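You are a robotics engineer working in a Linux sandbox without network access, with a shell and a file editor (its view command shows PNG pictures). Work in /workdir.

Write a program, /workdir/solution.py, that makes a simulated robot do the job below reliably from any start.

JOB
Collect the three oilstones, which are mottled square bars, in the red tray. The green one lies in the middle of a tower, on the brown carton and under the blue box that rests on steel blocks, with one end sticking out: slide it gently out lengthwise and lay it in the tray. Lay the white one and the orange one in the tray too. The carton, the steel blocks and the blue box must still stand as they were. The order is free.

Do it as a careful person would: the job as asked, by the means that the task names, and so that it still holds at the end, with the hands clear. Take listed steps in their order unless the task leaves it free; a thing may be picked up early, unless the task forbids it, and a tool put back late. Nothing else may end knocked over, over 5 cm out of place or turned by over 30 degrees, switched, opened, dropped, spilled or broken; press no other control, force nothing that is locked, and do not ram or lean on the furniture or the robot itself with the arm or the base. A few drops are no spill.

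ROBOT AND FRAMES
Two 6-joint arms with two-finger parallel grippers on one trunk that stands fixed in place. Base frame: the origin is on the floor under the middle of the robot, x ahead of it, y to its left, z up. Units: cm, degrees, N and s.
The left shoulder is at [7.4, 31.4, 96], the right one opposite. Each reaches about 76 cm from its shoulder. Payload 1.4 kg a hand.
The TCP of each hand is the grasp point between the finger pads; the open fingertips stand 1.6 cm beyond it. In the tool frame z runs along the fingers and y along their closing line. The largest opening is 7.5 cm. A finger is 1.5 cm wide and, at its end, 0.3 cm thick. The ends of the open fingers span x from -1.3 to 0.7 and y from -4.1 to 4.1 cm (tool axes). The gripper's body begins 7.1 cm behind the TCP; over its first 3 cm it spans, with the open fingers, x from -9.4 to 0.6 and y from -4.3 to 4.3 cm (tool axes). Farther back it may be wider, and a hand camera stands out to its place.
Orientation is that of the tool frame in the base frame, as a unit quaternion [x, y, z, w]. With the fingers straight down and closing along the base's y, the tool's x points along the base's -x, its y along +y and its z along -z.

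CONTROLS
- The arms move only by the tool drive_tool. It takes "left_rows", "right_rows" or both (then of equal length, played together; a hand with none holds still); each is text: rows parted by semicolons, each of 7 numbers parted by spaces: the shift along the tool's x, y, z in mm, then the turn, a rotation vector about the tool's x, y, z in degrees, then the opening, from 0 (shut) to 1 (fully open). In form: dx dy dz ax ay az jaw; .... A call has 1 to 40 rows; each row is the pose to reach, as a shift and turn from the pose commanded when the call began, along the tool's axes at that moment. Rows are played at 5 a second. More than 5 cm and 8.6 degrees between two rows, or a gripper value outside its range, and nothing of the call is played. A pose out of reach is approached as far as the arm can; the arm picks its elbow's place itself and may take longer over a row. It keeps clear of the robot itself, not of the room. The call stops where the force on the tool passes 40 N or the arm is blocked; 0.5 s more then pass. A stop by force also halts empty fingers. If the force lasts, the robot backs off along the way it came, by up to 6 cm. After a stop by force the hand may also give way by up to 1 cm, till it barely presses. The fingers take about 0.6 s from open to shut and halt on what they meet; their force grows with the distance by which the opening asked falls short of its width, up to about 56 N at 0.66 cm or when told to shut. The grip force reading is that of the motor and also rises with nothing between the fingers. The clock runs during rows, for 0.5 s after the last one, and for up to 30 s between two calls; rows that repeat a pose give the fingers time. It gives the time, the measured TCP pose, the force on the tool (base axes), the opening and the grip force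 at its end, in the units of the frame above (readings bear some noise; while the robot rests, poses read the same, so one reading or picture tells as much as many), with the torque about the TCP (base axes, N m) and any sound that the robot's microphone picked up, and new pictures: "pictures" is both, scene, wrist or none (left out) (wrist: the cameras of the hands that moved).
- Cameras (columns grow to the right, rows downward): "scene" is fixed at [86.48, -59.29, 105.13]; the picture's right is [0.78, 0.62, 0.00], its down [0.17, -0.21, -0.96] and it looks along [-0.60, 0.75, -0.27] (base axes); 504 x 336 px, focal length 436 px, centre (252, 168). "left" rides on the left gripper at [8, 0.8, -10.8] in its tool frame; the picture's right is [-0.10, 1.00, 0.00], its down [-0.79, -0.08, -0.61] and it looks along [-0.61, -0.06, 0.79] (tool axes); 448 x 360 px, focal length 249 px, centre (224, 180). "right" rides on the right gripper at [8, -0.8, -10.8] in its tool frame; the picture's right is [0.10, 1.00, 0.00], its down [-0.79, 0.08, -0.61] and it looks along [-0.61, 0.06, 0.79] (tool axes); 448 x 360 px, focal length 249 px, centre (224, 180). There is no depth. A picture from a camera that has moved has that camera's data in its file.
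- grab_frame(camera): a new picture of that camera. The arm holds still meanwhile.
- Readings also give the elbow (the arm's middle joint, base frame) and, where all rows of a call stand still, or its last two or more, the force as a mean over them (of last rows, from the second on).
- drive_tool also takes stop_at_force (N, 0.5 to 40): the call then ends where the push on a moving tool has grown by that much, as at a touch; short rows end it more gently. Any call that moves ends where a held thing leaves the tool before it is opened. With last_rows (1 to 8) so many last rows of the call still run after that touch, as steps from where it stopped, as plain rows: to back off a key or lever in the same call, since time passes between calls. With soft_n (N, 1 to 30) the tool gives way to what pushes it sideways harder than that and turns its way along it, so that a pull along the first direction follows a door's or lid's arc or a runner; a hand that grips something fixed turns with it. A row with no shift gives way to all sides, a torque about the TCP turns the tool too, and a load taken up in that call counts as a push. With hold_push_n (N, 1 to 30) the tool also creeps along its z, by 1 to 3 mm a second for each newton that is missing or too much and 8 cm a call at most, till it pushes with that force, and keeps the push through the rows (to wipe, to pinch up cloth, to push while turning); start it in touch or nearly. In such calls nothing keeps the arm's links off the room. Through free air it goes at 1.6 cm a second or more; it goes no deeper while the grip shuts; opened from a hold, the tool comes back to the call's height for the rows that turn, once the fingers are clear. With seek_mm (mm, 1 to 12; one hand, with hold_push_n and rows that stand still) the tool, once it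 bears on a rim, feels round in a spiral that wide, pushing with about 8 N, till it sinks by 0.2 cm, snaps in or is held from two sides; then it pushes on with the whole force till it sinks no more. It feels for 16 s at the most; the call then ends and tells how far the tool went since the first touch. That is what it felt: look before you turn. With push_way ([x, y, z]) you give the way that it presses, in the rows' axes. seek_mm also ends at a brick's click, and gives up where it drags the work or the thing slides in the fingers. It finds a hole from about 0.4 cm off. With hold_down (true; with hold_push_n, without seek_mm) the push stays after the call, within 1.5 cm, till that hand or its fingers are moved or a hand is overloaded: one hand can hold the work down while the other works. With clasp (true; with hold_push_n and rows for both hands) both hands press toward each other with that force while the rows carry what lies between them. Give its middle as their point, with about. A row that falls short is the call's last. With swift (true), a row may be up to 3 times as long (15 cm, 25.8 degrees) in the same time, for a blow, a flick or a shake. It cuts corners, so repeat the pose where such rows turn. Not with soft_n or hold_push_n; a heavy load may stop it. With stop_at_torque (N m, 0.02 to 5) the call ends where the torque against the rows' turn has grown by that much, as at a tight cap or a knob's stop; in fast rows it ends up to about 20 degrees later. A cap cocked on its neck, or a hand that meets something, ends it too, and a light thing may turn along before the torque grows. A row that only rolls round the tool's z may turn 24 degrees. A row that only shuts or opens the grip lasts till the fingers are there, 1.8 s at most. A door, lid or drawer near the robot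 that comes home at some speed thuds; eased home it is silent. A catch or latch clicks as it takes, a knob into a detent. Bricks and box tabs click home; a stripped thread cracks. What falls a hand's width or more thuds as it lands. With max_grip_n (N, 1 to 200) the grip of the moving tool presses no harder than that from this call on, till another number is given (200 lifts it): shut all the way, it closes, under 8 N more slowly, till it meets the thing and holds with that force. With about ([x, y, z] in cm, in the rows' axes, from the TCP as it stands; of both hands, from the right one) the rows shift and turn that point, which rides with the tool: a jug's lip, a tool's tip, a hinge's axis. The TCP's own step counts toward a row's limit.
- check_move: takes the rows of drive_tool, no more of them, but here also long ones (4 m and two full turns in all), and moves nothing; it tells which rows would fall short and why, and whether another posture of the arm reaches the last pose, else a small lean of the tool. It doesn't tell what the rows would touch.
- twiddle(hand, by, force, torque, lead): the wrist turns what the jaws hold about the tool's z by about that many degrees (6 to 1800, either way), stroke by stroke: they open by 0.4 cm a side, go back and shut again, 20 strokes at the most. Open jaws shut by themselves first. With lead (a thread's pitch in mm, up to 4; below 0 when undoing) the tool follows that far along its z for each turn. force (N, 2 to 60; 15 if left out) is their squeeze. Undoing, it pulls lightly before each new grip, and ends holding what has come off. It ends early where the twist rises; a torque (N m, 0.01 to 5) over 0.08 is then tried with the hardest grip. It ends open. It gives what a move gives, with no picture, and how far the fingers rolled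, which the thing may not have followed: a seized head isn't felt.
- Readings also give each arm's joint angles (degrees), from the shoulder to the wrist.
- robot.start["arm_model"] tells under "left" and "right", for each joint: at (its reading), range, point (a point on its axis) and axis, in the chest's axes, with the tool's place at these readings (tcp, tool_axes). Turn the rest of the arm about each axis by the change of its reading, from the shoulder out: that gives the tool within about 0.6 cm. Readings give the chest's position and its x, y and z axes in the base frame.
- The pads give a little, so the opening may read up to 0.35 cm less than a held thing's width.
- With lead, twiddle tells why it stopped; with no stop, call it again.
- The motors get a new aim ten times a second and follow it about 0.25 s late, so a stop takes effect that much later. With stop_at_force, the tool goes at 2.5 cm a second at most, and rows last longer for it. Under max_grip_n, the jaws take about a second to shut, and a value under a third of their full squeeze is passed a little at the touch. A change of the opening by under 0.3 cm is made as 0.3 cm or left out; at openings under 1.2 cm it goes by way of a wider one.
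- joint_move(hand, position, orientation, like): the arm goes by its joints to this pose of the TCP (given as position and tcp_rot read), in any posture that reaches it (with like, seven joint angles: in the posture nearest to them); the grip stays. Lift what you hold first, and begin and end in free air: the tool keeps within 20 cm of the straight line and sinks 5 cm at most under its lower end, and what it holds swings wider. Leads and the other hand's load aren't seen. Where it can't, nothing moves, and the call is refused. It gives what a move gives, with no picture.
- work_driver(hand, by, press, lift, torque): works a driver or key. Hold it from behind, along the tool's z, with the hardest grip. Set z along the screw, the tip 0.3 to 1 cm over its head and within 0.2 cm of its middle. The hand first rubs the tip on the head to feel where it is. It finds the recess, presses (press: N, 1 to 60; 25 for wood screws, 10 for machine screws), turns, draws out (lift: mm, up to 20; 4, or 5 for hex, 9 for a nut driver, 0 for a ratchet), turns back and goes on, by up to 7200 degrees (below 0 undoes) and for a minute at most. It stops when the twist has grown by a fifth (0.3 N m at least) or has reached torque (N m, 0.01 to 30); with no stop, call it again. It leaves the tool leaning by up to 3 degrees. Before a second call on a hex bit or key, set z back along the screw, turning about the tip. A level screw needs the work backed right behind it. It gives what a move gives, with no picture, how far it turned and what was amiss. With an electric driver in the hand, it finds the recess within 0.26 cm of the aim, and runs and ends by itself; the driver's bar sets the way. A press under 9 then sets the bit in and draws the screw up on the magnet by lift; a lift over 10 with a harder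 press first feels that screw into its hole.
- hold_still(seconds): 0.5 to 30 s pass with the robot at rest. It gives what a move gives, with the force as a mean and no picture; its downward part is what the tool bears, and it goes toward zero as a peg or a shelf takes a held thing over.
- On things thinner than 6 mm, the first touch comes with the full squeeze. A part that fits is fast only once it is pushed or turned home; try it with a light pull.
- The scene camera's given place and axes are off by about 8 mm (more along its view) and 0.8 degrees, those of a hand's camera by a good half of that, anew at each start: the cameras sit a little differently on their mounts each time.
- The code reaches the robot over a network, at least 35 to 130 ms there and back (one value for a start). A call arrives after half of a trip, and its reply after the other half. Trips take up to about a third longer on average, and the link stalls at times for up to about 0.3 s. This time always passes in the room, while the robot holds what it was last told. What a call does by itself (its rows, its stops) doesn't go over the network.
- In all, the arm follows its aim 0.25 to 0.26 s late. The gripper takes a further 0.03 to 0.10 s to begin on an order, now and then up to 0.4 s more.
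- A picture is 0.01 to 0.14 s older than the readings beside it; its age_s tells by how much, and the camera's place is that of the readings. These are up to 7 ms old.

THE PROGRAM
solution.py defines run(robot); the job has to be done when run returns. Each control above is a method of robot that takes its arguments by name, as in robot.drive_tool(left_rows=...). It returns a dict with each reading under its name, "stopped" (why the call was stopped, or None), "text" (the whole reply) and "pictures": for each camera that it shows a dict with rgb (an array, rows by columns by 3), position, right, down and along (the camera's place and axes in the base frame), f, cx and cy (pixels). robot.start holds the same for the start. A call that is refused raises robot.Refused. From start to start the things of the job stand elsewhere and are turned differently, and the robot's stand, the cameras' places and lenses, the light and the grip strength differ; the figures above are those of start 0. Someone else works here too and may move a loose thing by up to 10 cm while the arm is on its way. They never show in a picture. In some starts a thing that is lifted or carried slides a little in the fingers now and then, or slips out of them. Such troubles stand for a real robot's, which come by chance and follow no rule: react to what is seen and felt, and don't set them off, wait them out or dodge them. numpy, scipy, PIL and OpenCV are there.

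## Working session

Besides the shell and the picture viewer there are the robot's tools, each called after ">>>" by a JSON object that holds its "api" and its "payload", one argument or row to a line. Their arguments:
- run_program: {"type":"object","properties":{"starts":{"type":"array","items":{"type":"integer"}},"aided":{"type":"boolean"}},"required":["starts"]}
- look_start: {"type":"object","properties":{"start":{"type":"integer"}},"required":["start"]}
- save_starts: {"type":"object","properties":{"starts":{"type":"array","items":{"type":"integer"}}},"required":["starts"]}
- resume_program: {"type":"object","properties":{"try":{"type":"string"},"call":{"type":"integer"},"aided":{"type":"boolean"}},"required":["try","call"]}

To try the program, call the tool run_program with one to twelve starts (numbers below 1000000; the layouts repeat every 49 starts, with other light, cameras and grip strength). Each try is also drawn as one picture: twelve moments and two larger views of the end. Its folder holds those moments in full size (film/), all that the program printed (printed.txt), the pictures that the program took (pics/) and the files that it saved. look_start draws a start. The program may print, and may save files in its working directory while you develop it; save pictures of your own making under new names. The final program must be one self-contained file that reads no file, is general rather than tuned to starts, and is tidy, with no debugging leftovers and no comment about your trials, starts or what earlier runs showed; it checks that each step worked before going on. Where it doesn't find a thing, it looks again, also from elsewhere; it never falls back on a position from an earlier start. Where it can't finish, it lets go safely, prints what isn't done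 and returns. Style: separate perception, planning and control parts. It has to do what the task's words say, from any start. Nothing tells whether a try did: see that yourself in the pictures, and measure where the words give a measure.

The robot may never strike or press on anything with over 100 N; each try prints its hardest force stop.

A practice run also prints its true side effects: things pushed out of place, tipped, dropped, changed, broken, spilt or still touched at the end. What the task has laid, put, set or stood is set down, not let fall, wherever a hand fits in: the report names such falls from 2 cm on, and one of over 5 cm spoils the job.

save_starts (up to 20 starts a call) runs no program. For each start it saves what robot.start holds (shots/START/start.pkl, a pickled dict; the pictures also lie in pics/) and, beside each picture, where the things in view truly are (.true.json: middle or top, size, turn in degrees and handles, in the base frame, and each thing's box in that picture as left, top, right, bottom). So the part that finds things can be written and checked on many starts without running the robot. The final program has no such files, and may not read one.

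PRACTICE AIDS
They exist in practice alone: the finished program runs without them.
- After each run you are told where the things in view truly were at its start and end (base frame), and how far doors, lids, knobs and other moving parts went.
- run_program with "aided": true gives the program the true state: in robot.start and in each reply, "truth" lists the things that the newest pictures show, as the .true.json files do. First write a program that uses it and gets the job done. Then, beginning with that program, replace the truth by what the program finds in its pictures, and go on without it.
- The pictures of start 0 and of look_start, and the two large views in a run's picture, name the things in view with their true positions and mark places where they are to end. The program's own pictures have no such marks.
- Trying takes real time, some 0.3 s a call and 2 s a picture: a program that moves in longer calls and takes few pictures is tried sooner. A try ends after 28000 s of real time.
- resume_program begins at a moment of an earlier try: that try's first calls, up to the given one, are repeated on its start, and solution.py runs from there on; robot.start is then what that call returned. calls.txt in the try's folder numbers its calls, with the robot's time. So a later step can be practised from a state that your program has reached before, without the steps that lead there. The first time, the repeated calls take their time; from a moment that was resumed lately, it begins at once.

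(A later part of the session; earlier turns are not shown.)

```bash
cd /workdir && sed -n 420,800p src/b_perception.py
```

```text
        """Which points, given in the camera's frame, are in the picture and not hidden."""
        visible = sample(picture.clear, picture.project(local)) > 0.99
        for other in self.things.values():
            if other.name != name and (other.known or (other.name in self.tower and name in self.tower)):
                back = invert(self._frame(picture, other.name, state))
                for middle, half in other.solids():
                    visible &= ~box_hides(origin(back) - middle, carry(back, local) - middle, half - 0.05)
        return visible

    def _profiles(self, picture, name, frame, model, reach):
        """Looks across each model edge: how its points move with the frame, and how much of an
        edge of this thing the picture has at each offset, in half pixels, and how sharp it is."""
        points, ways, _, outline, outward = model
        local, rotation = carry(frame, points), frame[:3, :3]
        pixels = picture.project(local)
        normals = unit(picture.project(local + 1e-3 * ways @ rotation.T) - pixels)[:, ::-1] * [1, -1]
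        away = picture.project(local + 1e-3 * outward @ rotation.T) - pixels
        normals *= np.where((normals * away).sum(1) < 0, -1, 1)[:, None]
        gradient = np.c_[normals, -(normals * local[:, :2]).sum(1) / local[:, 2]]
        gradient *= picture.focal / np.maximum(local[:, 2:], 1)
        slopes = np.c_[gradient, np.cross(local - origin(frame), gradient)]

        line = pixels[:, None] + np.arange(-reach - 2, reach + 2.1, 0.5)[:, None] * normals[:, None]
        colour = sample(picture.colour, line, outside=(4.5, 4.5, 4.5))
        change = colour[:, 5:-3] - colour[:, 3:-5]
        kind = self.things[name].kind if name in self.things else name
        strength = sharpness = np.linalg.norm(change, axis=2)
        if kind == "stone":
            around = 0.5 * (colour[:, 8:] - colour[:, 6:-2] + colour[:, 2:-6] - colour[:, :-8])
            strength = np.minimum(strength, 1.5 * np.linalg.norm(change - around, axis=2))
            strength *= 1 - sample(picture.deep_red, line[:, :-8])
        strength = strength ** 2 / (strength ** 2 + (0.1 if kind == "stone" else 0.15) ** 2)
        if kind in picture.maps:
            alike = sample(picture.maps[kind], line)
            fall = np.clip(1.5 * (alike[:, :-8] - alike[:, 8:]), 0, 1)
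            within = np.minimum(alike[:, :-8], alike[:, 8:]) * (reach < 7)
            strength *= np.where(outline[:, None], fall, within)
        elif kind in ("fingers", "steel"):
            strength *= change.sum(2) > 0
        if kind != "fingers":
            strength *= sample(picture.clear, line[:, 4:-4]) > 0.99
        return slopes, strength, sharpness

    def _measure(self, picture, name, frame, model, width):
        """The nearest good edge across each model point: slopes, offsets and confidence."""
        reach = round(3 * width + 1)
        slopes, strength, sharpness = self._profiles(picture, name, frame, model, reach)
        across = np.linspace(-reach, reach, strength.shape[1])
        near = strength * np.exp(-0.5 * (across / width) ** 2)
        votes = near * strength * sharpness / (sharpness.max(1, keepdims=True) + 1e-6)
        return slopes, votes @ across / (votes.sum(1) + 1e-9), near.max(1)

    def _capture(self, picture, names, score, state, cov):
        """Searches round a state, as far as the doubt allows, for the best fit to the picture."""
        slopes = {name: self._frame_slopes(picture, name, state) for name in names}
        root = np.linalg.cholesky(slopes[names[-1]] @ cov @ slopes[names[-1]].T + 1e-12 * np.eye(6))
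        basis = np.linalg.solve(root, slopes[names[-1]] @ cov)
        levers, tables = [], []
        for name in names:
            model = self._model_points(picture, name, state)[0]
            if len(model[0]):
                found = self._profiles(picture, name, self._frame(picture, name, state), model, CAPTURE)
                levers.append(found[0] @ slopes[name] @ basis.T)
                tables.append(found[1])
        if not levers:
            return state
        levers, table = np.vstack(levers), np.vstack(tables).astype(np.float32)
        best = np.zeros((1, 6))
        for spread in (2.0, 1.0, 0.5, 0.25):
            width = max(1.5, 0.8 * spread * np.median(np.linalg.norm(levers, axis=1)))
            widened = cv2.blur(cv2.dilate(table, np.ones((1, 2 * int(width / 2) + 1))), (2 * int(width) + 1, 1))
            trials = np.resize(best, (400, 6)) + spread * self.random.normal(size=(400, 6))
            columns = np.clip(2 * (trials @ levers.T + CAPTURE) + 0.5, 0, 4 * CAPTURE).astype(int)
            merits = (widened[np.arange(len(table)), columns].mean(1) - 0.004 * (trials ** 2).sum(1)
                      + 0.4 * score(state + trials @ basis))
            best = trials[np.argsort(-merits)[:16]]
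        return state + best[:4].mean(0) @ basis

    def _align(self, picture, names, state, prior, cov, widths):
        """Pulls the models of some things onto the picture's edges, from coarse to fine."""
        frame_slopes = {name: self._frame_slopes(picture, name, state) for name in names}
        for step, width in enumerate(widths):
            if step % 3 == 0:
                models = {name: self._model_points(picture, name, state) for name in names}
            weight, pull = np.zeros_like(cov), np.zeros_like(state)
            hits = total = 0.0
            for name, (model, _) in models.items():
                if not len(model[0]):
                    continue
                frame = self._frame(picture, name, state)
                slopes, offsets, confidence = self._measure(picture, name, frame, model, width)
                trust = confidence ** 2 / (1 + (offsets / width) ** 2) / width ** 2
                table = np.c_[slopes, offsets]
                by_edge = (model[2] == np.unique(model[2])[:, None]) * 1.0
                sums = by_edge @ (table * trust[:, None])
                bias = 0.3 + 0.03 * picture.focal / np.linalg.norm(origin(frame))
                normal = (table.T @ (table * trust[:, None])
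                          - sums.T @ (sums / (by_edge @ trust + bias ** -2)[:, None]))
                weight += frame_slopes[name].T @ normal[:6, :6] @ frame_slopes[name]
                pull += frame_slopes[name].T @ normal[:6, 6]
                share = model[3] / np.sqrt(by_edge.sum(1) @ by_edge)
                hits, total = hits + share @ confidence, total + share.sum()
            pull += weight @ (state - prior)
            state = prior + posterior(cov, weight) @ pull
        seen = max(share for _, share in models.values())
        return Fit(prior, cov, weight, pull, hits / max(total, 1e-9), seen)

    def _contrast(self, picture, name, frames, likeness, clear):
        """For each trial frame: how much more the thing's inside looks like it than its surround."""
        thing = self.things[name]
        inside, around = thing.probes()
        pixels = picture.project(carry(frames, np.vstack([inside, around])))
        weights, values = sample(clear, pixels), sample(likeness, pixels)
        count = len(inside)
        weights[:, count:] *= ~box_hides(origin(invert(frames))[:, None], around, thing.half + 0.4)
        means = [((weights * values)[:, part].sum(1) + 0.4 * doubt) / (weights[:, part].sum(1) + doubt)
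                 for part, doubt in ((slice(count), 0.15 * count), (slice(count, None), 2.0))]
        return np.where(weights[:, :count].mean(1) > 0.3, means[0] - means[1], 0)

    def _scorer(self, picture, names, tumbled):
        """A function that tells, for trial states, how well some things stand out where they would be."""
        first, clear = self.things[names[0]], picture.clear.copy()
        if first.kind == "stone":
            raised = tumbled or self.place_of(first.name)[2] > BENCH_Z + 2 * STONE_WIDTH
            backdrops = ("tray", "carton") if raised else ("tray",)
            for other in self.things.values():
                if other.known and other is not first and other.kind not in backdrops and not first.holder:
                    corners = carry(self._frame(picture, other.name, None), CORNERS * other.half)
                    if corners[:, 2].max() > 1:
                        picture.cover(clear, corners, 1)
            depth = 12.0 if first.holder else picture.bench_depth(self.camera(picture.camera))
            maps = {first.name: picture.mottle(depth, first.name != "green")}
        else:
            maps = {name: picture.maps[name] for name in names if name in picture.maps}
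        return lambda states: np.mean([self._contrast(picture, name, self._frame(picture, name, states),
                                                      likeness, clear) for name, likeness in maps.items()], 0)

    def _slides(self, thing, step):
        """The moves over the bench that a coarse search for a thing tries."""
        low, high = WORKSPACE - self.place_of(thing.name)[:2]
        if thing.known:
            low, high = np.clip(low, -SEARCH_RADIUS, -step), np.clip(high, step, SEARCH_RADIUS)
        turns = np.arange(-30, 31, 15) if thing.known else np.arange(-90, 90, 15)
        turns = (0,) if thing.name in self.tower else turns
        return grid(*map(np.arange, low, high, (step, step)), (0,), (0,), (0,), turns)

    def _falls(self, name, step, slope, height):
        """The moves by which a stone comes to rest near its place, on its own or propped up."""
        x, y, _ = self.place_of(name)
        near = np.arange(-SEARCH_RADIUS, SEARCH_RADIUS, step)
        x, y, turn = grid(x + near, y + near, np.arange(0, 360 if slope % 90 else 180, 15)).T
        rise = np.abs(spin(Y, slope)[2, :3]) @ self.things[name].half
        places = np.c_[x, y, np.full_like(x, self.bench_height() + height + rise)]
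        poses = nudge(spin(UP, turn) @ spin(Y, -slope), places)
        room = self._axis_room(name, poses)
        propped = room < STONE_WIDTH / 2 + step / 2 if slope % 90 or height else True
        return self._moves_to(name, poses[propped & (room > STONE_WIDTH / 2 - step / 2)])

    def _guesses(self, score, into_state, moves, steps, count):
        """The states, a few at the most, that these moves lead to and that stand out best."""
        rough = score(self.state + moves @ into_state) if len(moves) else np.zeros(1)
        for _ in range(count):
            if rough.max() < 0.1:
                return
            best = moves[rough.argmax()]
            apart = np.abs((moves - best + 90) % 180 - 90)
            rough[(apart <= 4.1 * steps)[:, [0, 1, 5]].all(1)] = 0
            for scale in (1, 0.6, 0.35):
                near = best + self.random.normal(size=(120, 6)) * steps * scale
                best = near[np.argsort(score(self.state + near @ into_state))[-8:]].mean(0)
            yield self.state + best @ into_state

    def _hypotheses(self, names, score, sought, tumbled):
        """What may have become of some things: a state to start from, how far round it to
        search, how far from it they may be, and how unlikely it is."""
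        thing = self.things[names[0]]
        into_state = sum(np.eye(len(self.state))[self.slots[name]] for name in names)
        free = np.array([1, 1, 1, 1, 1, thing.name not in self.tower])

        def widened(spread):
            return self.cov + into_state.T @ np.diag((free * spread) ** 2) @ into_state

        if thing.known:
            yield self.state, self.cov, self.cov, 0.0
        if thing.holder:
            yield self.state, widened(SLIDE_SPREAD), widened(SLIDE_SPREAD), SLID
            along = np.r_[thing.anchor[:3, 0], 0, 0, 0] @ into_state
            for shift in (-7.5, -5, -2.5, 2.5, 5, 7.5):
                near = widened(SLIDE_SPREAD) + np.outer(along, along)
                yield self.state + shift * along, near, near + 16 * np.outer(along, along), TUMBLED
        elif sought:
            step, count = (1.3, 4) if thing.kind == "stone" else (2.0, 2)
            steps = free * [step / 2, step / 2, 0, 0, 0, 7]
            near, far = widened(GUESS_SPREAD), widened(MOVED_SPREAD)
            if thing.known:
                yield self.state, near, far, MOVED
            for state in self._guesses(score, into_state, self._slides(thing, step), steps, count):
                yield state, near, far, MOVED
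            if tumbled and thing.known and thing.kind == "stone":
                tilted = widened(GUESS_SPREAD + TILT_SPREAD), widened(MOVED_SPREAD + TILT_SPREAD)
                for slope, height in RESTS:
                    moves = self._falls(thing.name, step, slope, height)
                    for state in self._guesses(score, into_state, moves, steps, 2):
                        yield (state, *tilted, TUMBLED) if slope or height else (state, near, far, MOVED)

    def _axis_room(self, name, poses):
        """How far a stone's axis, at each of these poses, is from the other things."""
        axis = carry(poses, np.outer(np.linspace(-0.45, 0.45, 9), X) * STONE_LENGTH)
        room = np.full(axis.shape[:-1], np.inf)
        for other in self.things.values():
            if other.known and other.name != name:
                local = carry(invert(self.pose(other.name)), axis)
                for middle, half in other.solids():
                    room = np.minimum(room, box_distance(local - middle, half))
        return room.min(-1)

    def _aspect(self, picture, name, state):
        """How many pixels of a thing's outline are in view, and how steeply (0 to 1) it is seen."""
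        points, _, edges, outline, _ = self._model_points(picture, name, state)[0]
        pixels = picture.project(carry(self._frame(picture, name, state), points[outline]))
        length = np.linalg.norm(np.diff(pixels, axis=0), axis=1) @ (np.diff(edges[outline]) == 0)
        ray = unit(origin(self.camera(picture.camera)) - origin(self.pose(name, state)))
        return length, np.interp(np.degrees(np.arcsin(ray[2])), GRAZING, (0, 1))

    def _find(self, picture, names, sought, tumbled):
        """The best fit for some things that move as one, or None; sought ones may have moved."""
        thing, score = self.things[names[0]], self._scorer(picture, names, tumbled)
        distance = np.linalg.norm(origin(self._frame(picture, thing.name, None)))
        coarse = np.clip((0.35 if thing.kind == "stone" else 0.5) * picture.focal / distance, 1.5, 5)
        widths = [*np.geomspace(coarse, 1, 7), 1, 1]
        fits = []
        for state, near, cov, penalty in self._hypotheses(names, score, sought, tumbled):
            if penalty >= MOVED and any(fit.match > SURE and fit.penalty < MOVED for fit in fits):
                break
            for start, first in ((state, 0), (self._capture(picture, names, score, state, near), 3)):
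                fit = self._align(picture, names, start, state, cov, widths[first:])
                fit.contrast, fit.penalty = score(fit.state[None])[0], penalty
                fit.outline, fit.steep = self._aspect(picture, thing.name, fit.state)
                if convincing(fit, thing) and not (penalty and self._inside_another(thing, fit.state)):
                    fits.append(fit)
        return max(fits, key=lambda fit: merit(fit, thing), default=None)

    def _inside_another(self, thing, state):
        return thing.kind == "stone" and self._axis_room(thing.name, self.pose(thing.name, state)) < 0.2

    def _fit_fingers(self, picture):
        """Calibrates where a hand camera sits, from the outline of the open fingers."""
        slot = self.slots[picture.camera, "mount"]
        known = self.mount_known[picture.camera]
        fits = []
        for shift in [np.zeros(3)] if known else 0.5 * np.vstack([np.zeros(3), CORNERS]):
            state = self.state.copy()
            state[slot][:3] += shift
            widths = (1.5, 1, 1) if known else (8, 6, 4, 3, 2, 1.5, 1, 1)
            fits.append(self._align(picture, ["fingers"], state, self.state, self.cov, widths))
        best = max(fits, key=lambda fit: fit.match)
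        if best.match > 0.6:
            self.state, self.cov = best.state, best.cov
            self.mount_known[picture.camera] = True

    def _cover_hands(self, picture):
        """Marks what the grippers hide."""
        for side in SIDES:
            frame = invert(self.camera(picture.camera)) @ self.tool(side)
            margin = 3 if self.mount_known[side] or side != picture.camera else 12
            for shape in gripper_shapes(self.opening[side]):
                local = carry(frame, shape)
                if side == picture.camera or local[:, 2].min() > 1:
                    picture.cover(picture.clear, local, margin)

    def _trace_bench(self, picture):
        """Follows the bench from the things toward the robot, as far as a picture shows it unbroken."""
        (near, right), (_, left) = np.min(self.footholds, 0), np.max(self.footholds, 0)
        steps = np.arange(max(near, TRACE_LIMIT) + 2, TRACE_LIMIT - 0.25, -0.5)
        points = grid(steps, np.arange(right, left + 1), (self.bench_height(),))
        local = carry(invert(self.camera(picture.camera)), points)
        colours = sample(picture.colour, picture.project(local)).reshape(len(steps), -1, 3)
        visible = self._visible(picture, local, None).reshape(len(steps), -1)
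        for k in range(4, len(steps)):
            change = np.linalg.norm(colours[k] - colours[k - 4], axis=1)[visible[k] & visible[k - 4]]
            if len(change) < 12 or np.median(change) > EDGE_CONTRAST:
                return
            self.bench_traced = min(self.bench_traced, steps[k])

    def in_view(self, picture, name):
        """The share of a known thing's edges that a picture should show."""
        return self._model_points(picture, name, self.state)[1]

    def observe(self, picture, sought=(), tumbled=False):
        """Updates the belief from a picture; gives the names of the things that it confirms.

        Known things are looked for round their places, unknown sought ones everywhere."""
        if picture.camera != "scene" and self.opening[picture.camera] > 4:
            self._fit_fingers(picture)
        self._cover_hands(picture)
        found = []
        for names in (self.tower, ["tray"], *([name] for name in STONES if name not in self.tower)):
            thing = self.things[names[0]]
            wanted = thing.name in sought
            if thing.holder not in (None, picture.camera):
                continue
            if not wanted and not (thing.known and max(self.in_view(picture, n) for n in names) > 0.2):
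                continue
            fit = self._find(picture, names, wanted, tumbled)
            if fit is None:
                continue
            self.state, self.cov = fit.state, fit.cov
            for name in names:
                if not self.things[name].known and name in ("carton", "tray", *LOOSE_STONES):
                    self.footholds.extend(carry(self.pose(name), 0.8 * CORNERS * self.things[name].half)[:, :2])
                self.things[name].known = True
            found += names
        if "tray" in found:
            self._trace_bench(picture)
        return found


def convincing(fit, thing):
    """Whether a fit may be believed; a new place or a grazing view takes more proof."""
    needed = {"stone": 0.67 - 0.22 * fit.steep, "tray": 0.45, "carton": 0.3}[thing.kind]
    if fit.match < needed:
        return False
    if thing.holder or not fit.penalty:
        return fit.seen > (0.05 if thing.holder else 0.2) and fit.surprise < 40
    if thing.kind == "stone":
        return fit.seen > 0.4 and fit.match > 0.5 and fit.contrast > 0.35 * fit.steep
    return fit.seen > 0.3 and fit.contrast > 0.2


def merit(fit, thing):
    """How well a fit is borne out, to choose between several."""
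    if thing.kind == "stone":
        contrast = 0 if thing.holder else 0.3 * fit.steep * fit.contrast
        proof = (fit.match - 0.45 + contrast) * np.sqrt(fit.outline) / 6
    else:
        proof = (2 * (fit.match - 0.3) + (0 if thing.known else fit.contrast)) * np.sqrt(fit.seen)
    return proof - fit.surprise / 200 - fit.penalty


def posterior(cov, weight):
    result = np.linalg.solve(np.eye(len(cov)) + cov @ weight, cov)
    return (result + result.T) / 2


def read_pose(reply, side):
    turn = Rotation.from_quat(reply[side + "_tcp_rot"]).as_rotvec(degrees=True)
    return make_pose(reply[side + "_position"], turn)


def camera_pose(data):
    return axes_pose(data["position"], data["right"], data["down"], data["along"])


def finger_points(opening):
    """Points on both fingers' outlines: places, directions, edge numbers, outward directions."""
    parts = []
    for sign in (1, -1):
        corners = (FINGER_OUTLINE + opening / 2 * Y) * [1, sign, 1]
        middle = np.array([0.3, sign * (opening / 2 + 0.2), -1.5])
        for a, b, count in zip(corners, corners[1:], (14, 4, 1, 10, 14)):
            points = a + (b - a) * (np.arange(count)[:, None] + 0.5) / count
            parts.append((points, np.tile(b - a, (count, 1)), np.full(count, len(parts)), points - middle))
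    return [np.concatenate(part) for part in zip(*parts)]


def gripper_shapes(opening):
    """Convex shapes, in tool axes, that together cover a gripper."""
    finger = np.vstack([FINGER_OUTLINE, [[0.65, 2.2, -6.2], [0.65, 0, -6.2], [-9, 0, -6], [-9, 2.2, -6]]])
    body = grid((-9.4, 0.8), (-2.2 - max(opening / 2, 2), 2.2 + max(opening / 2, 2)), (-5.7, -9.5))
    return [(finger + opening / 2 * Y) * [1, sign, 1] for sign in (1, -1)] + [body]
```

```bash
cd /workdir && cat src/c_planning.py
```

```text
# ==============================================================================
# Planning
# ==============================================================================

# A finger in slices along the tool's z: z, x of its slanted edge, thickness there and at its flat side.
FINGER_SLICES = ((1.5, -0.8, 0.3, 0.3), (0.7, -1.5, 0.3, 0.4), (-0.3, -2.3, 0.3, 0.55),
                 (-1.3, -3.1, 0.3, 0.8), (-2.3, -4.0, 0.4, 1.2), (-3.4, -5.0, 0.6, 1.65),
                 (-4.6, -6.9, 1.0, 2.1), (-5.9, -9.4, 2.0, 2.3))
FINGER_FLAT = 0.65
# Balls (x, y, z, radius) that stand for the gripper's rail, its body and its camera.
BODY_BALLS = np.vstack([grid((-8.1, -5.8, -3.4, -1.1), (-3, 0, 3), (-8.5,), (1.7,)),
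                        grid((0,), (-3.8, 3.8), (-7.6, -9.4), (0.6,)),
                        grid((-4.4,), (0,), (-11, -14.5, -18), (3.4,)),
                        [[8.7, 0, -11.7, 2.0], [5.5, 0, -11.5, 1.5], [2.5, 0, -11.5, 1.5]]])
ROBOT_BEAM = (make_pose([2, 0, 80]), np.array([14.0, 50.0, 11.0]))
PARKED = {"left": (24, 45, 99), "right": (24, -45, 99)}
GAZE = unit(np.array([-0.34, 0.0, 0.94]))
FLIPS = spin(UP, (0, 180))

TIP_GAP = 0.5           # of the fingertips above what the stone lies on
RELEASE_OPENING = 3.3
APPROACH = (7, 3, 0)    # distances from a grasp at which the hand stops to look
LIFT = 5.5              # of a carried stone above its place
STONE_OFFSET = 6.1      # of the green stone's middle from that of the steel blocks, lengthwise
PULL = 9.4              # the least by which the green stone is drawn out; more where the arm reaches
DRIFT = 1.6             # the most by which it then comes toward the robot, where the reach runs out
MIN_SLACK, MIN_ROOM, PATH_ROOM = 0.45, 0.2, 2.6
REGRASP_COST = 5.0

# How a stone is taken: the pose that it will have between the pads, relative to how it lies,
# the tool's pose relative to that, and the direction from which the hand comes.
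Pick = namedtuple("Pick", "side offset grasp opening back")
Place = namedtuple("Place", "pose in_tray")    # a pose in the tray's frame or in the room


@lru_cache
def hand_balls(opening):
    """Balls that stand for a hand; they grow with the doubt far from the fingertips."""
    finger = []
    for z, edge, thin, thick in FINGER_SLICES:
        count = round((FINGER_FLAT - edge) / (1.1 + 0.4 * thick)) + 1
        ends = [[x, (opening + t) / 2, z, 0.55 * t]
                for x, t in ((FINGER_FLAT - 0.55 * thick, thick), (edge + 0.5 * thin, thin))]
        finger.append(np.linspace(*ends, count))
        if thick > 1:
            finger.append([[FINGER_FLAT - 0.4, opening / 2 + thick - 0.3, z, 0.4]])
    balls = np.vstack([*finger, np.vstack(finger) * [1, -1, 1, 1], BODY_BALLS])
    balls[:, 3] += 0.04 * np.maximum(np.hypot(balls[:, 0], balls[:, 2]) - 3, 0)
    return balls


def stone_outline(heights):
    half = STONE_WIDTH / 2
    return grid(np.linspace(-0.5, 0.5, 9) * STONE_LENGTH, (-half, half), heights)


@lru_cache
def grasp_family(in_tower):
    """Poses of the tool on a stone, in its frame; where along it the pads bear; and costs."""
    rows = [grid((-4, -2, 0, 2, 4), (-26, -14, 0, 12, 24, 33, 39, 44)), grid((3, 5.2), (39, 44, 49)),
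            grid((-5.15,), (-26, -18, -10, 0))]
    if in_tower:
        rows.append(grid((-4.9, -5.2, -5.4, -5.6, -5.8), (-22, -17, -13, -10, -7, -4, -1, 3)))
    along, tilt = np.vstack(rows).T
    turned, balls = spin(Y, tilt) @ spin(X, 180), hand_balls(STONE_WIDTH)
    lowest = (carry(turned, balls[:, :3])[..., 2] - balls[:, 3]).min(-1)
    grasps = nudge(turned, np.c_[along, 0 * along, TIP_GAP - STONE_WIDTH / 2 - lowest])
    pad = grid(np.arange(-2.95, FINGER_FLAT, 0.1), (0,), np.arange(-1.3, 1.6, 0.1))
    pad = carry(grasps, pad[pad[:, 0] > 0.8 * pad[:, 2] - 2.0])
    touching = box_distance(pad, np.array(SIZES["stone"]) / 2) < 0
    middle = (pad[..., 0] * touching).sum(-1) / touching.sum(-1)
    area = 0.01 * touching.sum(-1)
    cost = 0.15 * np.abs(middle) + 4 / np.maximum(area - 1, 0.01) + (tilt / 38) ** 2
    return grasps, middle, cost


def skews(in_tower, standing, pivots):
    """How closing pads may turn a stone into line with them, round each pivot; with costs."""
    if in_tower:
        roll, turn, flip = grid((0, -8, 8, -82, 82, -90, 90), (0,), (0, 180)).T[..., None]
        shifts = np.where(np.abs(roll[..., None]) > 45, 0.35 * UP, 0.25 * Y)
    elif standing:
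        roll, turn, flip = grid(np.arange(0, 360, 18), (0,), (0, 180)).T[..., None]
        shifts = np.zeros(3)
    else:
        roll, turn, flip = grid((0, -11, 11, -20, 20), (0, -16, 16, -30, 30, -42, 42), (0, 180)).T[..., None]
        shifts = 0.035 * np.abs(roll[..., None]) * UP
    centres = make_pose(np.outer(pivots, X))
    offsets = nudge(spin(UP, flip) @ centres @ spin(UP, turn) @ spin(X, roll) @ invert(centres), shifts)
    both_bear = np.abs(pivots) + STONE_WIDTH / 2 * np.tan(np.radians(np.abs(turn))) < 5.6
    costs = 0.16 * np.abs((roll + 45) % 90 - 45) + 0.08 * np.abs(turn)
    return offsets, np.where(both_bear, costs, np.inf)


def leans(leaning):
    """Poses (and their costs) in which a stone may be let go, relative to lying flat."""
    ways = np.vstack([grid((0, -12, 12, -25, 25), (0,), (0,)), grid((0,), (-9, 9), (0,)),
                      grid((0, -15, 15), (0,), (0.9,))])[:None if leaning else 1]
    poses = make_pose(turn=ways * (1 - UP))
    lowest = carry(poses, CORNERS * np.array(SIZES["stone"]) / 2)[..., 2].min(-1)
    poses = nudge(poses, np.outer(ways[:, 2] - lowest - STONE_WIDTH / 2, UP))
    return (FLIPS[:, None] @ poses).reshape(-1, 4, 4), np.tile(np.abs(ways) @ [0.14, 0.35, 3], 2)


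def reach_cost(slack):
    return 2.5 / (np.abs(slack) + 0.3)


def straight(start, end, step=2.5, turn=5.5):
    change = gap(start, end)
    count = int(max(np.divide(span(change), (step, turn)))) + 1
    return nudge(start, *np.split(np.outer(np.arange(1, count + 1) / count, change), 2, -1))


def swung(arm, start, end):
    """The path on which all joints turn evenly."""
    first, last = arm.inverse(start)[0], arm.inverse(end)[0]
    fine = arm.forward(np.linspace(first, last, 13))
    lengths, angles = span(gap(fine[:-1], fine[1:]))
    count = int(12 * max(lengths.max() / 2.5, angles.max() / 5.5)) + 1
    return arm.forward(np.linspace(first, last, count + 1)[1:])


def facing_down(bearing, outward=0, sideways=0, roll=0):
    """A tool pose with the fingers down and the camera toward the robot, then tilted and rolled."""
    return spin(UP, bearing) @ spin(Y, 180 - outward) @ spin(X, sideways) @ spin(UP, roll)


class Planner:
    """Chooses viewpoints, grasps, places and paths from what the world model believes."""

    def __init__(self, world):
        self.world = world
        self.grasps, _, self.grasp_costs = grasp_family(False)
        self.random = np.random.default_rng(1)
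        self.eyes = []

    # ---- reach and room

    def _obstacles(self):
        boxes = [ROBOT_BEAM]
        if not self.world.things["carton"].known:
            boxes.append((make_pose([60, 0, BENCH_Z]), np.array([35, 60, TOWER_HEIGHT])))
        for name, thing in self.world.things.items():
            if thing.known and not thing.holder:
                pose = self.world.pose(name)
                boxes += [(pose @ make_pose(middle), half) for middle, half in thing.solids()]
        return boxes

    def _clearance(self, points, radii):
        """Distances (up to 5) of sets of balls from the things, and from the bench."""
        room = np.full(points.shape[:-1], 5.0)
        for pose, half in self._obstacles():
            near = (np.abs(points - origin(pose)) < np.abs(pose[:3, :3]) @ half + 5 + radii[:, None]).all(-1)
            distance = box_distance(carry(invert(pose), points[near]), half)
            room[near] = np.minimum(room[near], distance - np.broadcast_to(radii, near.shape)[near])
        return room.min(-1), (points[..., 2] - radii).min(-1) - self.world.bench_height()

    def _room(self, side, tools, opening, load=None):
        """Clearance of an arm, with a stone if that is given in the tool's frame."""
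        arm, balls = self.world.arms[side], hand_balls(opening)
        if load is not None:
            corners = carry(load, stone_outline((-STONE_WIDTH / 2, STONE_WIDTH / 2)))
            balls = np.vstack([balls, np.c_[corners, np.zeros(len(corners))]])
        _, elbow, link = arm.chain(arm.inverse(tools)[0])
        wrist = carry(link, np.array([[0, 0, 0], [arm.LINK, 0, 0], [arm.LINK, 0, 4]]))
        fore = wrist[..., :1, :] + (elbow[..., None, :] - wrist[..., :1, :]) * [[0.25], [0.5]]
        points = np.concatenate([carry(tools, balls[:, :3]), wrist, fore], -2)
        return self._clearance(points, np.r_[balls[:, 3], np.full(5, 4.2)])

    def _rate(self, side, tools, opening, shifts):
        """The cost of working at each tool pose and, shifted in the room, round it."""
        costs = np.full(tools.shape[:-2], np.inf)
        good = self.world.slack(side, tools) > MIN_SLACK
        poses = nudge(tools[good][:, None], np.broadcast_to(shifts, good.shape + shifts.shape[-2:])[good])
        slack = self.world.slack(side, poses).min(-1)
        room, height = self._room(side, poses[slack > MIN_SLACK], opening)
        good[good] = slack > MIN_SLACK
        room = np.where(height.min(-1) > 0.1, room.min(-1), 0)
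        costs[good] = np.where(room > MIN_ROOM, reach_cost(slack[slack > MIN_SLACK])
                               + 1 / np.clip(room, MIN_ROOM, 2), np.inf)
        return costs

    # ---- paths and viewpoints

    def _shortfall(self, side, path, load):
        """By how much a path lacks room; near its ends it needs no more than they have."""
        joints = self.world.arms[side].inverse(path)[0]
        if self.world.slack(side, path[1:]).min() < 0.1 or np.abs(np.diff(joints, axis=0)).max() > 14:
            return np.inf
        room = np.minimum(*self._room(side, path, self.world.opening[side], load))
        if room.min() < min(room[0], room[-1], 1.3) - 0.3:
            return np.inf
        gone = np.r_[0, np.cumsum(np.max(np.multiply(span(gap(path[:-1], path[1:])), [[1], [0.15]]), 0))]
        needed = np.minimum(room[0] + 0.4 * gone, room[-1] + 0.4 * (gone[-1] - gone)) - 0.3
        astray = load is not None and not self.world.on_bench(origin(path @ load)).all()
        return (np.minimum(needed, PATH_ROOM) - room).max() + 0.6 * astray

    def _paths(self, side, start, goal):
        """Paths between two poses, the most direct first."""
        arm = self.world.arms[side]
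        yield straight(start, goal)
        yield swung(arm, start, goal)
        for rise in (3, 7, 12):
            high = [nudge(pose, rise * UP) for pose in (start, goal)]
            if self.world.slack(side, np.array(high)).min() > MIN_SLACK:
                yield np.vstack([straight(start, high[0]), swung(arm, *high), straight(high[1], goal)])
        first, last = arm.inverse(start)[0], arm.inverse(goal)[0]
        shares, scatter = self.random.random((2, 400, 1))
        vias = first + (last - first) * shares + self.random.normal(size=(400, 6)) * 35 * scatter
        detours = np.linalg.norm(vias - first, axis=1) + np.linalg.norm(vias - last, axis=1)
        vias = arm.forward(vias[np.argsort(detours)])
        for via in vias[self.world.slack(side, vias) > MIN_SLACK]:
            yield np.vstack([swung(arm, start, via), swung(arm, via, goal)])

    def route(self, side, goal):
        """A clear path from the hand to a pose, as direct as can be, or None."""
        start, load = self.world.tool(side), self.world.load(side)
        best, lowest = None, np.inf
        for number, path in enumerate(self._paths(side, start, goal)):
            shortfall = self._shortfall(side, np.vstack([start[None], path]), load)
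            if shortfall < lowest - 0.1:
                best, lowest = path, shortfall
            if lowest < 0.05 + number / 200:
                break
        return best

    def parked(self, side):
        x, y, _ = PARKED[side] - self.world.arms[side].base
        return nudge(facing_down(np.degrees(np.arctan2(y, x))), PARKED[side])

    def viewpoint(self, side, target):
        """A pose well above the things from which a hand's camera sees a point, from a new side."""
        arm, count = self.world.arms[side], 800
        x, y, _ = target - arm.base
        angles = self.random.uniform(-1, 1, (4, count)) * [[25], [45], [30], [100]]
        turned = facing_down(*(angles + [[np.degrees(np.arctan2(y, x))], [20], [0], [0]]))
        gaze = turned[:, :3, :3] @ GAZE
        distance = self.random.uniform(24, 55, count)
        eyes = target - gaze * distance[:, None]
        tools = nudge(turned, eyes - turned[:, :3, :3] @ origin(MOUNTS[side]))
        room, height = self._room(side, tools, FULL_OPENING)
        good = (self.world.slack(side, tools) > 2) & (room > 4) & (height > TOWER_HEIGHT + 1.5)
        costs = distance / 25 + 3 * gaze[:, 2]
        for eye, direction in self.eyes:
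            costs += np.exp(-np.linalg.norm(eyes - eye, axis=1) / 12 - np.linalg.norm(gaze - direction, axis=1))
        for name in ("box", "carton"):
            if self.world.things[name].known:
                back = invert(self.world.pose(name))
                costs += 3 * box_hides(carry(back, eyes), carry(back, target[None]), self.world.things[name].half)
        if not good.any():
            return None
        best = np.where(good, costs, np.inf).argmin()
        self.eyes.append((eyes[best], gaze[best]))
        return tools[best]

    # ---- where a stone may be laid

    def _spots(self, poses, name):
        """The clearance of a stone at each of these poses from the other things."""
        outline = stone_outline((0,))
        with self.world.without(name):
            return self._clearance(carry(poses, outline), np.zeros(len(outline)))[0]

    def tray_slots(self, name):
        """Poses in the tray for a stone, at costs that heed the room left for the others."""
        tray = self.world.things["tray"]
        x, y, turn = grid(np.arange(-7, 7.1, 1), np.arange(-5, 5.1, 1), np.arange(-90, 90, 15)).T
        height = TRAY_FLOOR - tray.half[2] + STONE_WIDTH / 2
        local = make_pose(np.c_[x, y, height + 0 * x], np.outer(turn, UP))
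        inside = (np.abs(carry(local, stone_outline((0,)))[..., :2]) < tray.half[:2] - TRAY_WALL).all((1, 2))
        poses = self.world.pose("tray") @ local[inside]
        room = self._spots(poses, name)
        poses, costs = poses[room > 0.4], 1.2 / np.minimum(room[room > 0.4], 2.5)
        others = sum(not self.world.in_tray(other) for other in STONES if other != name)
        if others and len(poses):
            tools = poses[:, None] @ FLIPS[:, None, None] @ self.grasps
            slack = np.maximum(*(self.world.slack(side, tools).max(0) for side in SIDES))
            reach = np.where(slack > MIN_SLACK, self.grasp_costs + reach_cost(slack), 12).min(1)
            worth = np.exp(-costs - reach)
            between = carry(invert(poses)[:, None] @ poses, stone_outline((0,))[::2] * [1, 0, 0])
            apart = box_distance(between, self.world.things[name].half).min(-1) - STONE_WIDTH / 2
            apart = np.minimum(apart, apart.T)
            fits = np.where(apart > 0.7, np.exp(-2.5 / np.maximum(apart, 0.7)), 0)
            choices = fits * worth
            left = choices.sum(1) if others == 1 else (choices @ fits * choices).sum(1)
            costs = costs + np.log((left.max() + 1e-20) / (left + 1e-20))
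        keep = np.argsort(costs)[:200]
        return poses[keep], costs[keep]

    def bench_spots(self, name):
        """Poses on the free bench where a stone can wait for another grasp."""
        points = self.random.uniform(*self.world.bench_area(), (3000, 2))
        points = points[np.linalg.norm(points - [6, 0], axis=1) < 66]
        points = np.c_[points, np.full(len(points), self.world.bench_height() + STONE_WIDTH / 2)]
        poses = make_pose(points, np.outer(self.random.uniform(-90, 90, len(points)), UP))
        room = self._spots(poses, name)
        good = (room > 1.5) & self.world.on_bench(carry(poses, grid((-3, 3), (-1, 1), (0,)))).all(-1)
        return poses[good][:300], 2 / room[good][:300]

    def _laying(self, name, side, grasps, poses, costs, leaning):
        """Costs of laying a stone at each pose with each grasp, and the poses of release."""
        tilts, tilt_costs = leans(leaning)
        poses = (poses[:, None] @ tilts).reshape(-1, 4, 4)
        with self.world.without(name):
            rates = self._rate(side, poses[:, None] @ grasps, RELEASE_OPENING, np.outer((0, LIFT), UP))
        return poses, rates + np.add.outer(costs, tilt_costs).reshape(-1, 1)

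    def _onward(self, name, spots, slots):
        """The cost of taking a stone from each spot on the bench into the tray."""
        totals = np.full(len(spots), 30.0)
        for side in SIDES:
            laying = self._laying(name, side, self.grasps, *slots, False)[1].min(0, initial=np.inf)
            useful = np.argsort(laying + self.grasp_costs)[:20]
            with self.world.without(name):
                tools = spots[:, None] @ FLIPS[:, None, None] @ self.grasps[useful]
                rates = self._rate(side, tools, 5.6, np.outer((0, LIFT), UP)).min(0)
            totals = np.minimum(totals, (rates + (laying + self.grasp_costs)[useful]).min(1))
        return totals + REGRASP_COST

    def _goals(self, name):
        """Where a stone may go next, with costs: into the tray, or else onto the bench."""
        slots = self.tray_slots(name)
        yield slots, True
        spots, costs = self.bench_spots(name)
        yield (spots, costs + self._onward(name, spots, slots)), False

    # ---- taking and laying

    def way_off(self, name):
        """The direction in which a stone comes free."""
        return -self.world.pose("box")[:3, 0] if self.world.in_tower(name) else UP

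    def slide(self, name):
        """Poses for the green stone on its way out, clear of the steel blocks and barely off the carton."""
        way, stone, side = self.way_off(name), self.world.pose(name), self.world.things[name].holder
        middle = (self.world.place_of("near steel") + self.world.place_of("far steel")) / 2
        middle[2] = self.world.place_of("carton")[2] + (SIZES["carton"][2] + STONE_WIDTH) / 2 + 0.3
        along = way * np.sign(way @ stone[:3, 0])
        across = unit(stone[:3, 1] - along * (along @ stone[:3, 1]))
        line = axes_pose(middle + STONE_OFFSET * way, along, across, np.cross(along, across))
        pulls = np.array([1, 2, 3, 4.5, 6, 7.7, PULL, PULL + 1.3, PULL + 2.6])
        poses, grasp = nudge(line, np.outer(pulls, way)), invert(self.world.load(side))
        slack = self.world.slack(side, poses @ grasp)
        drifts = np.clip(1 - slack, 0, np.interp(pulls, (PULL / 2, PULL), (0, DRIFT)))
        poses, wanted = nudge(poses, np.outer(-drifts, X)), (pulls <= PULL) | (slack > 1.5)
        return poses[wanted & (pulls > (origin(stone) - origin(line)) @ way + 0.4)]

    def tool_over(self, name, place, height):
        """The tool's pose with the held stone at some height over its place."""
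        pose = self.world.pose("tray") @ place.pose if place.in_tray else place.pose
        return nudge(pose @ invert(self.world.load(self.world.things[name].holder)), height * UP)

    def free_fall(self, name):
        """How far the held stone can be lowered before it or the hand meets something."""
        side, depths = self.world.things[name].holder, np.arange(0, 30, 0.25)
        tools = nudge(self.world.tool(side), np.outer(-depths, UP))
        room = np.minimum(*self._room(side, tools, STONE_WIDTH, self.world.load(side)))
        return depths[(room < 0.1).argmax()]

    def still_good(self, name, place, over):
        """Whether a place can still be used after a new look from the tool pose over it."""
        side, final = self.world.things[name].holder, self.tool_over(name, place, 0)
        distance, angle = span(gap(over, nudge(final, LIFT * UP)))
        room = self._room(side, final, STONE_WIDTH, self.world.load(side))[0]
        return distance < 2.2 and angle < 14 and room > 0 and self.world.slack(side, final) > 0.15

    def _takings(self, name, side):
        """The grasps with which a hand can take a stone, each with its cost."""
        stone, in_tower, way = self.world.pose(name), self.world.in_tower(name), self.way_off(name)
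        grasps, pivots, grasp_costs = grasp_family(in_tower)
        standing = self.world.slope(name) > STEEP
        offsets, skew_costs = skews(in_tower, standing, pivots)
        if not in_tower and not standing:
            swept = self._spots(stone @ offsets, name)
            skew_costs[2:] += np.where(swept[2:] > 0.8, 0, np.inf)
        tools = stone @ offsets @ grasps
        onward = np.outer((0, LIFT), UP)
        if in_tower:
            onward = np.outer((0, PULL / 2, PULL), way) - np.outer((0, 0, DRIFT), X)
        backs = [unit(share * way - (1 - share) * tools[..., :3, 2]) for share in (0, 0.5, 1)]
        openings = (FULL_OPENING, 5.6, 4.4)
        costs = np.zeros((len(openings), len(backs)) + tools.shape[:2])
        for k, opening in enumerate(openings):
            costs[k] = self._rate(side, tools, opening, onward) + 2 / (opening - STONE_WIDTH - 0.5)
            good = np.isfinite(costs[k, 0])
            for m, back in enumerate(backs):
                shifts = back[good][:, None] * np.array([1.5, *APPROACH[:-1]])[:, None]
                costs[k, m][good] += 0.4 * self._rate(side, tools[good], opening, shifts) + 0.5 * m
        costs += skew_costs + grasp_costs
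        for number, grasp in enumerate(grasps):
            k, m, turn = np.unravel_index(costs[..., number].argmin(), costs.shape[:3])
            if np.isfinite(costs[k, m, turn, number]):
                pick = Pick(side, offsets[turn, number], grasp, openings[k], backs[m][turn, number])
                yield costs[k, m, turn, number], pick

    def pick(self, name, unrest=0.0):
        """How best to take a stone so that it gets into the tray, or None."""
        takings = {side: list(self._takings(name, side)) for side in SIDES}
        best, lowest = None, np.inf
        for goals, in_tray in self._goals(name):
            for side, options in takings.items():
                if options and len(goals[0]):
                    grasps = np.array([pick.grasp for _, pick in options])
                    costs = self._laying(name, side, grasps, *goals, len(options) < 12)[1].min(0)
                    costs += [cost + unrest * self.random.random() for cost, _ in options]
                    if costs.min() < lowest:
                        best, lowest = options[costs.argmin()][1], costs.min()
            if lowest < 17:
                break
        self.cost = lowest
        return best

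    def places(self, name, unrest=0.0, regrasp=False):
        """Where to let go of a held stone, the best places first; for a regrasp, on the bench."""
        side = self.world.things[name].holder
        grasp, options = invert(self.world.load(side))[None], []
        for goals, in_tray in self._goals(name):
            poses, costs = self._laying(name, side, grasp, *goals, True)
            poses = invert(self.world.pose("tray")) @ poses if in_tray else poses
            costs += unrest * self.random.random(costs.shape) + 50 * (regrasp and in_tray)
            options += [(cost, Place(pose, in_tray)) for pose, (cost,) in zip(poses, costs) if cost < np.inf]
            options.sort(key=lambda option: option[0])
            if options and options[0][0] < 11:
                break
        self.cost = options[0][0] if options else np.inf
        return [place for _, place in options[:8]]
```

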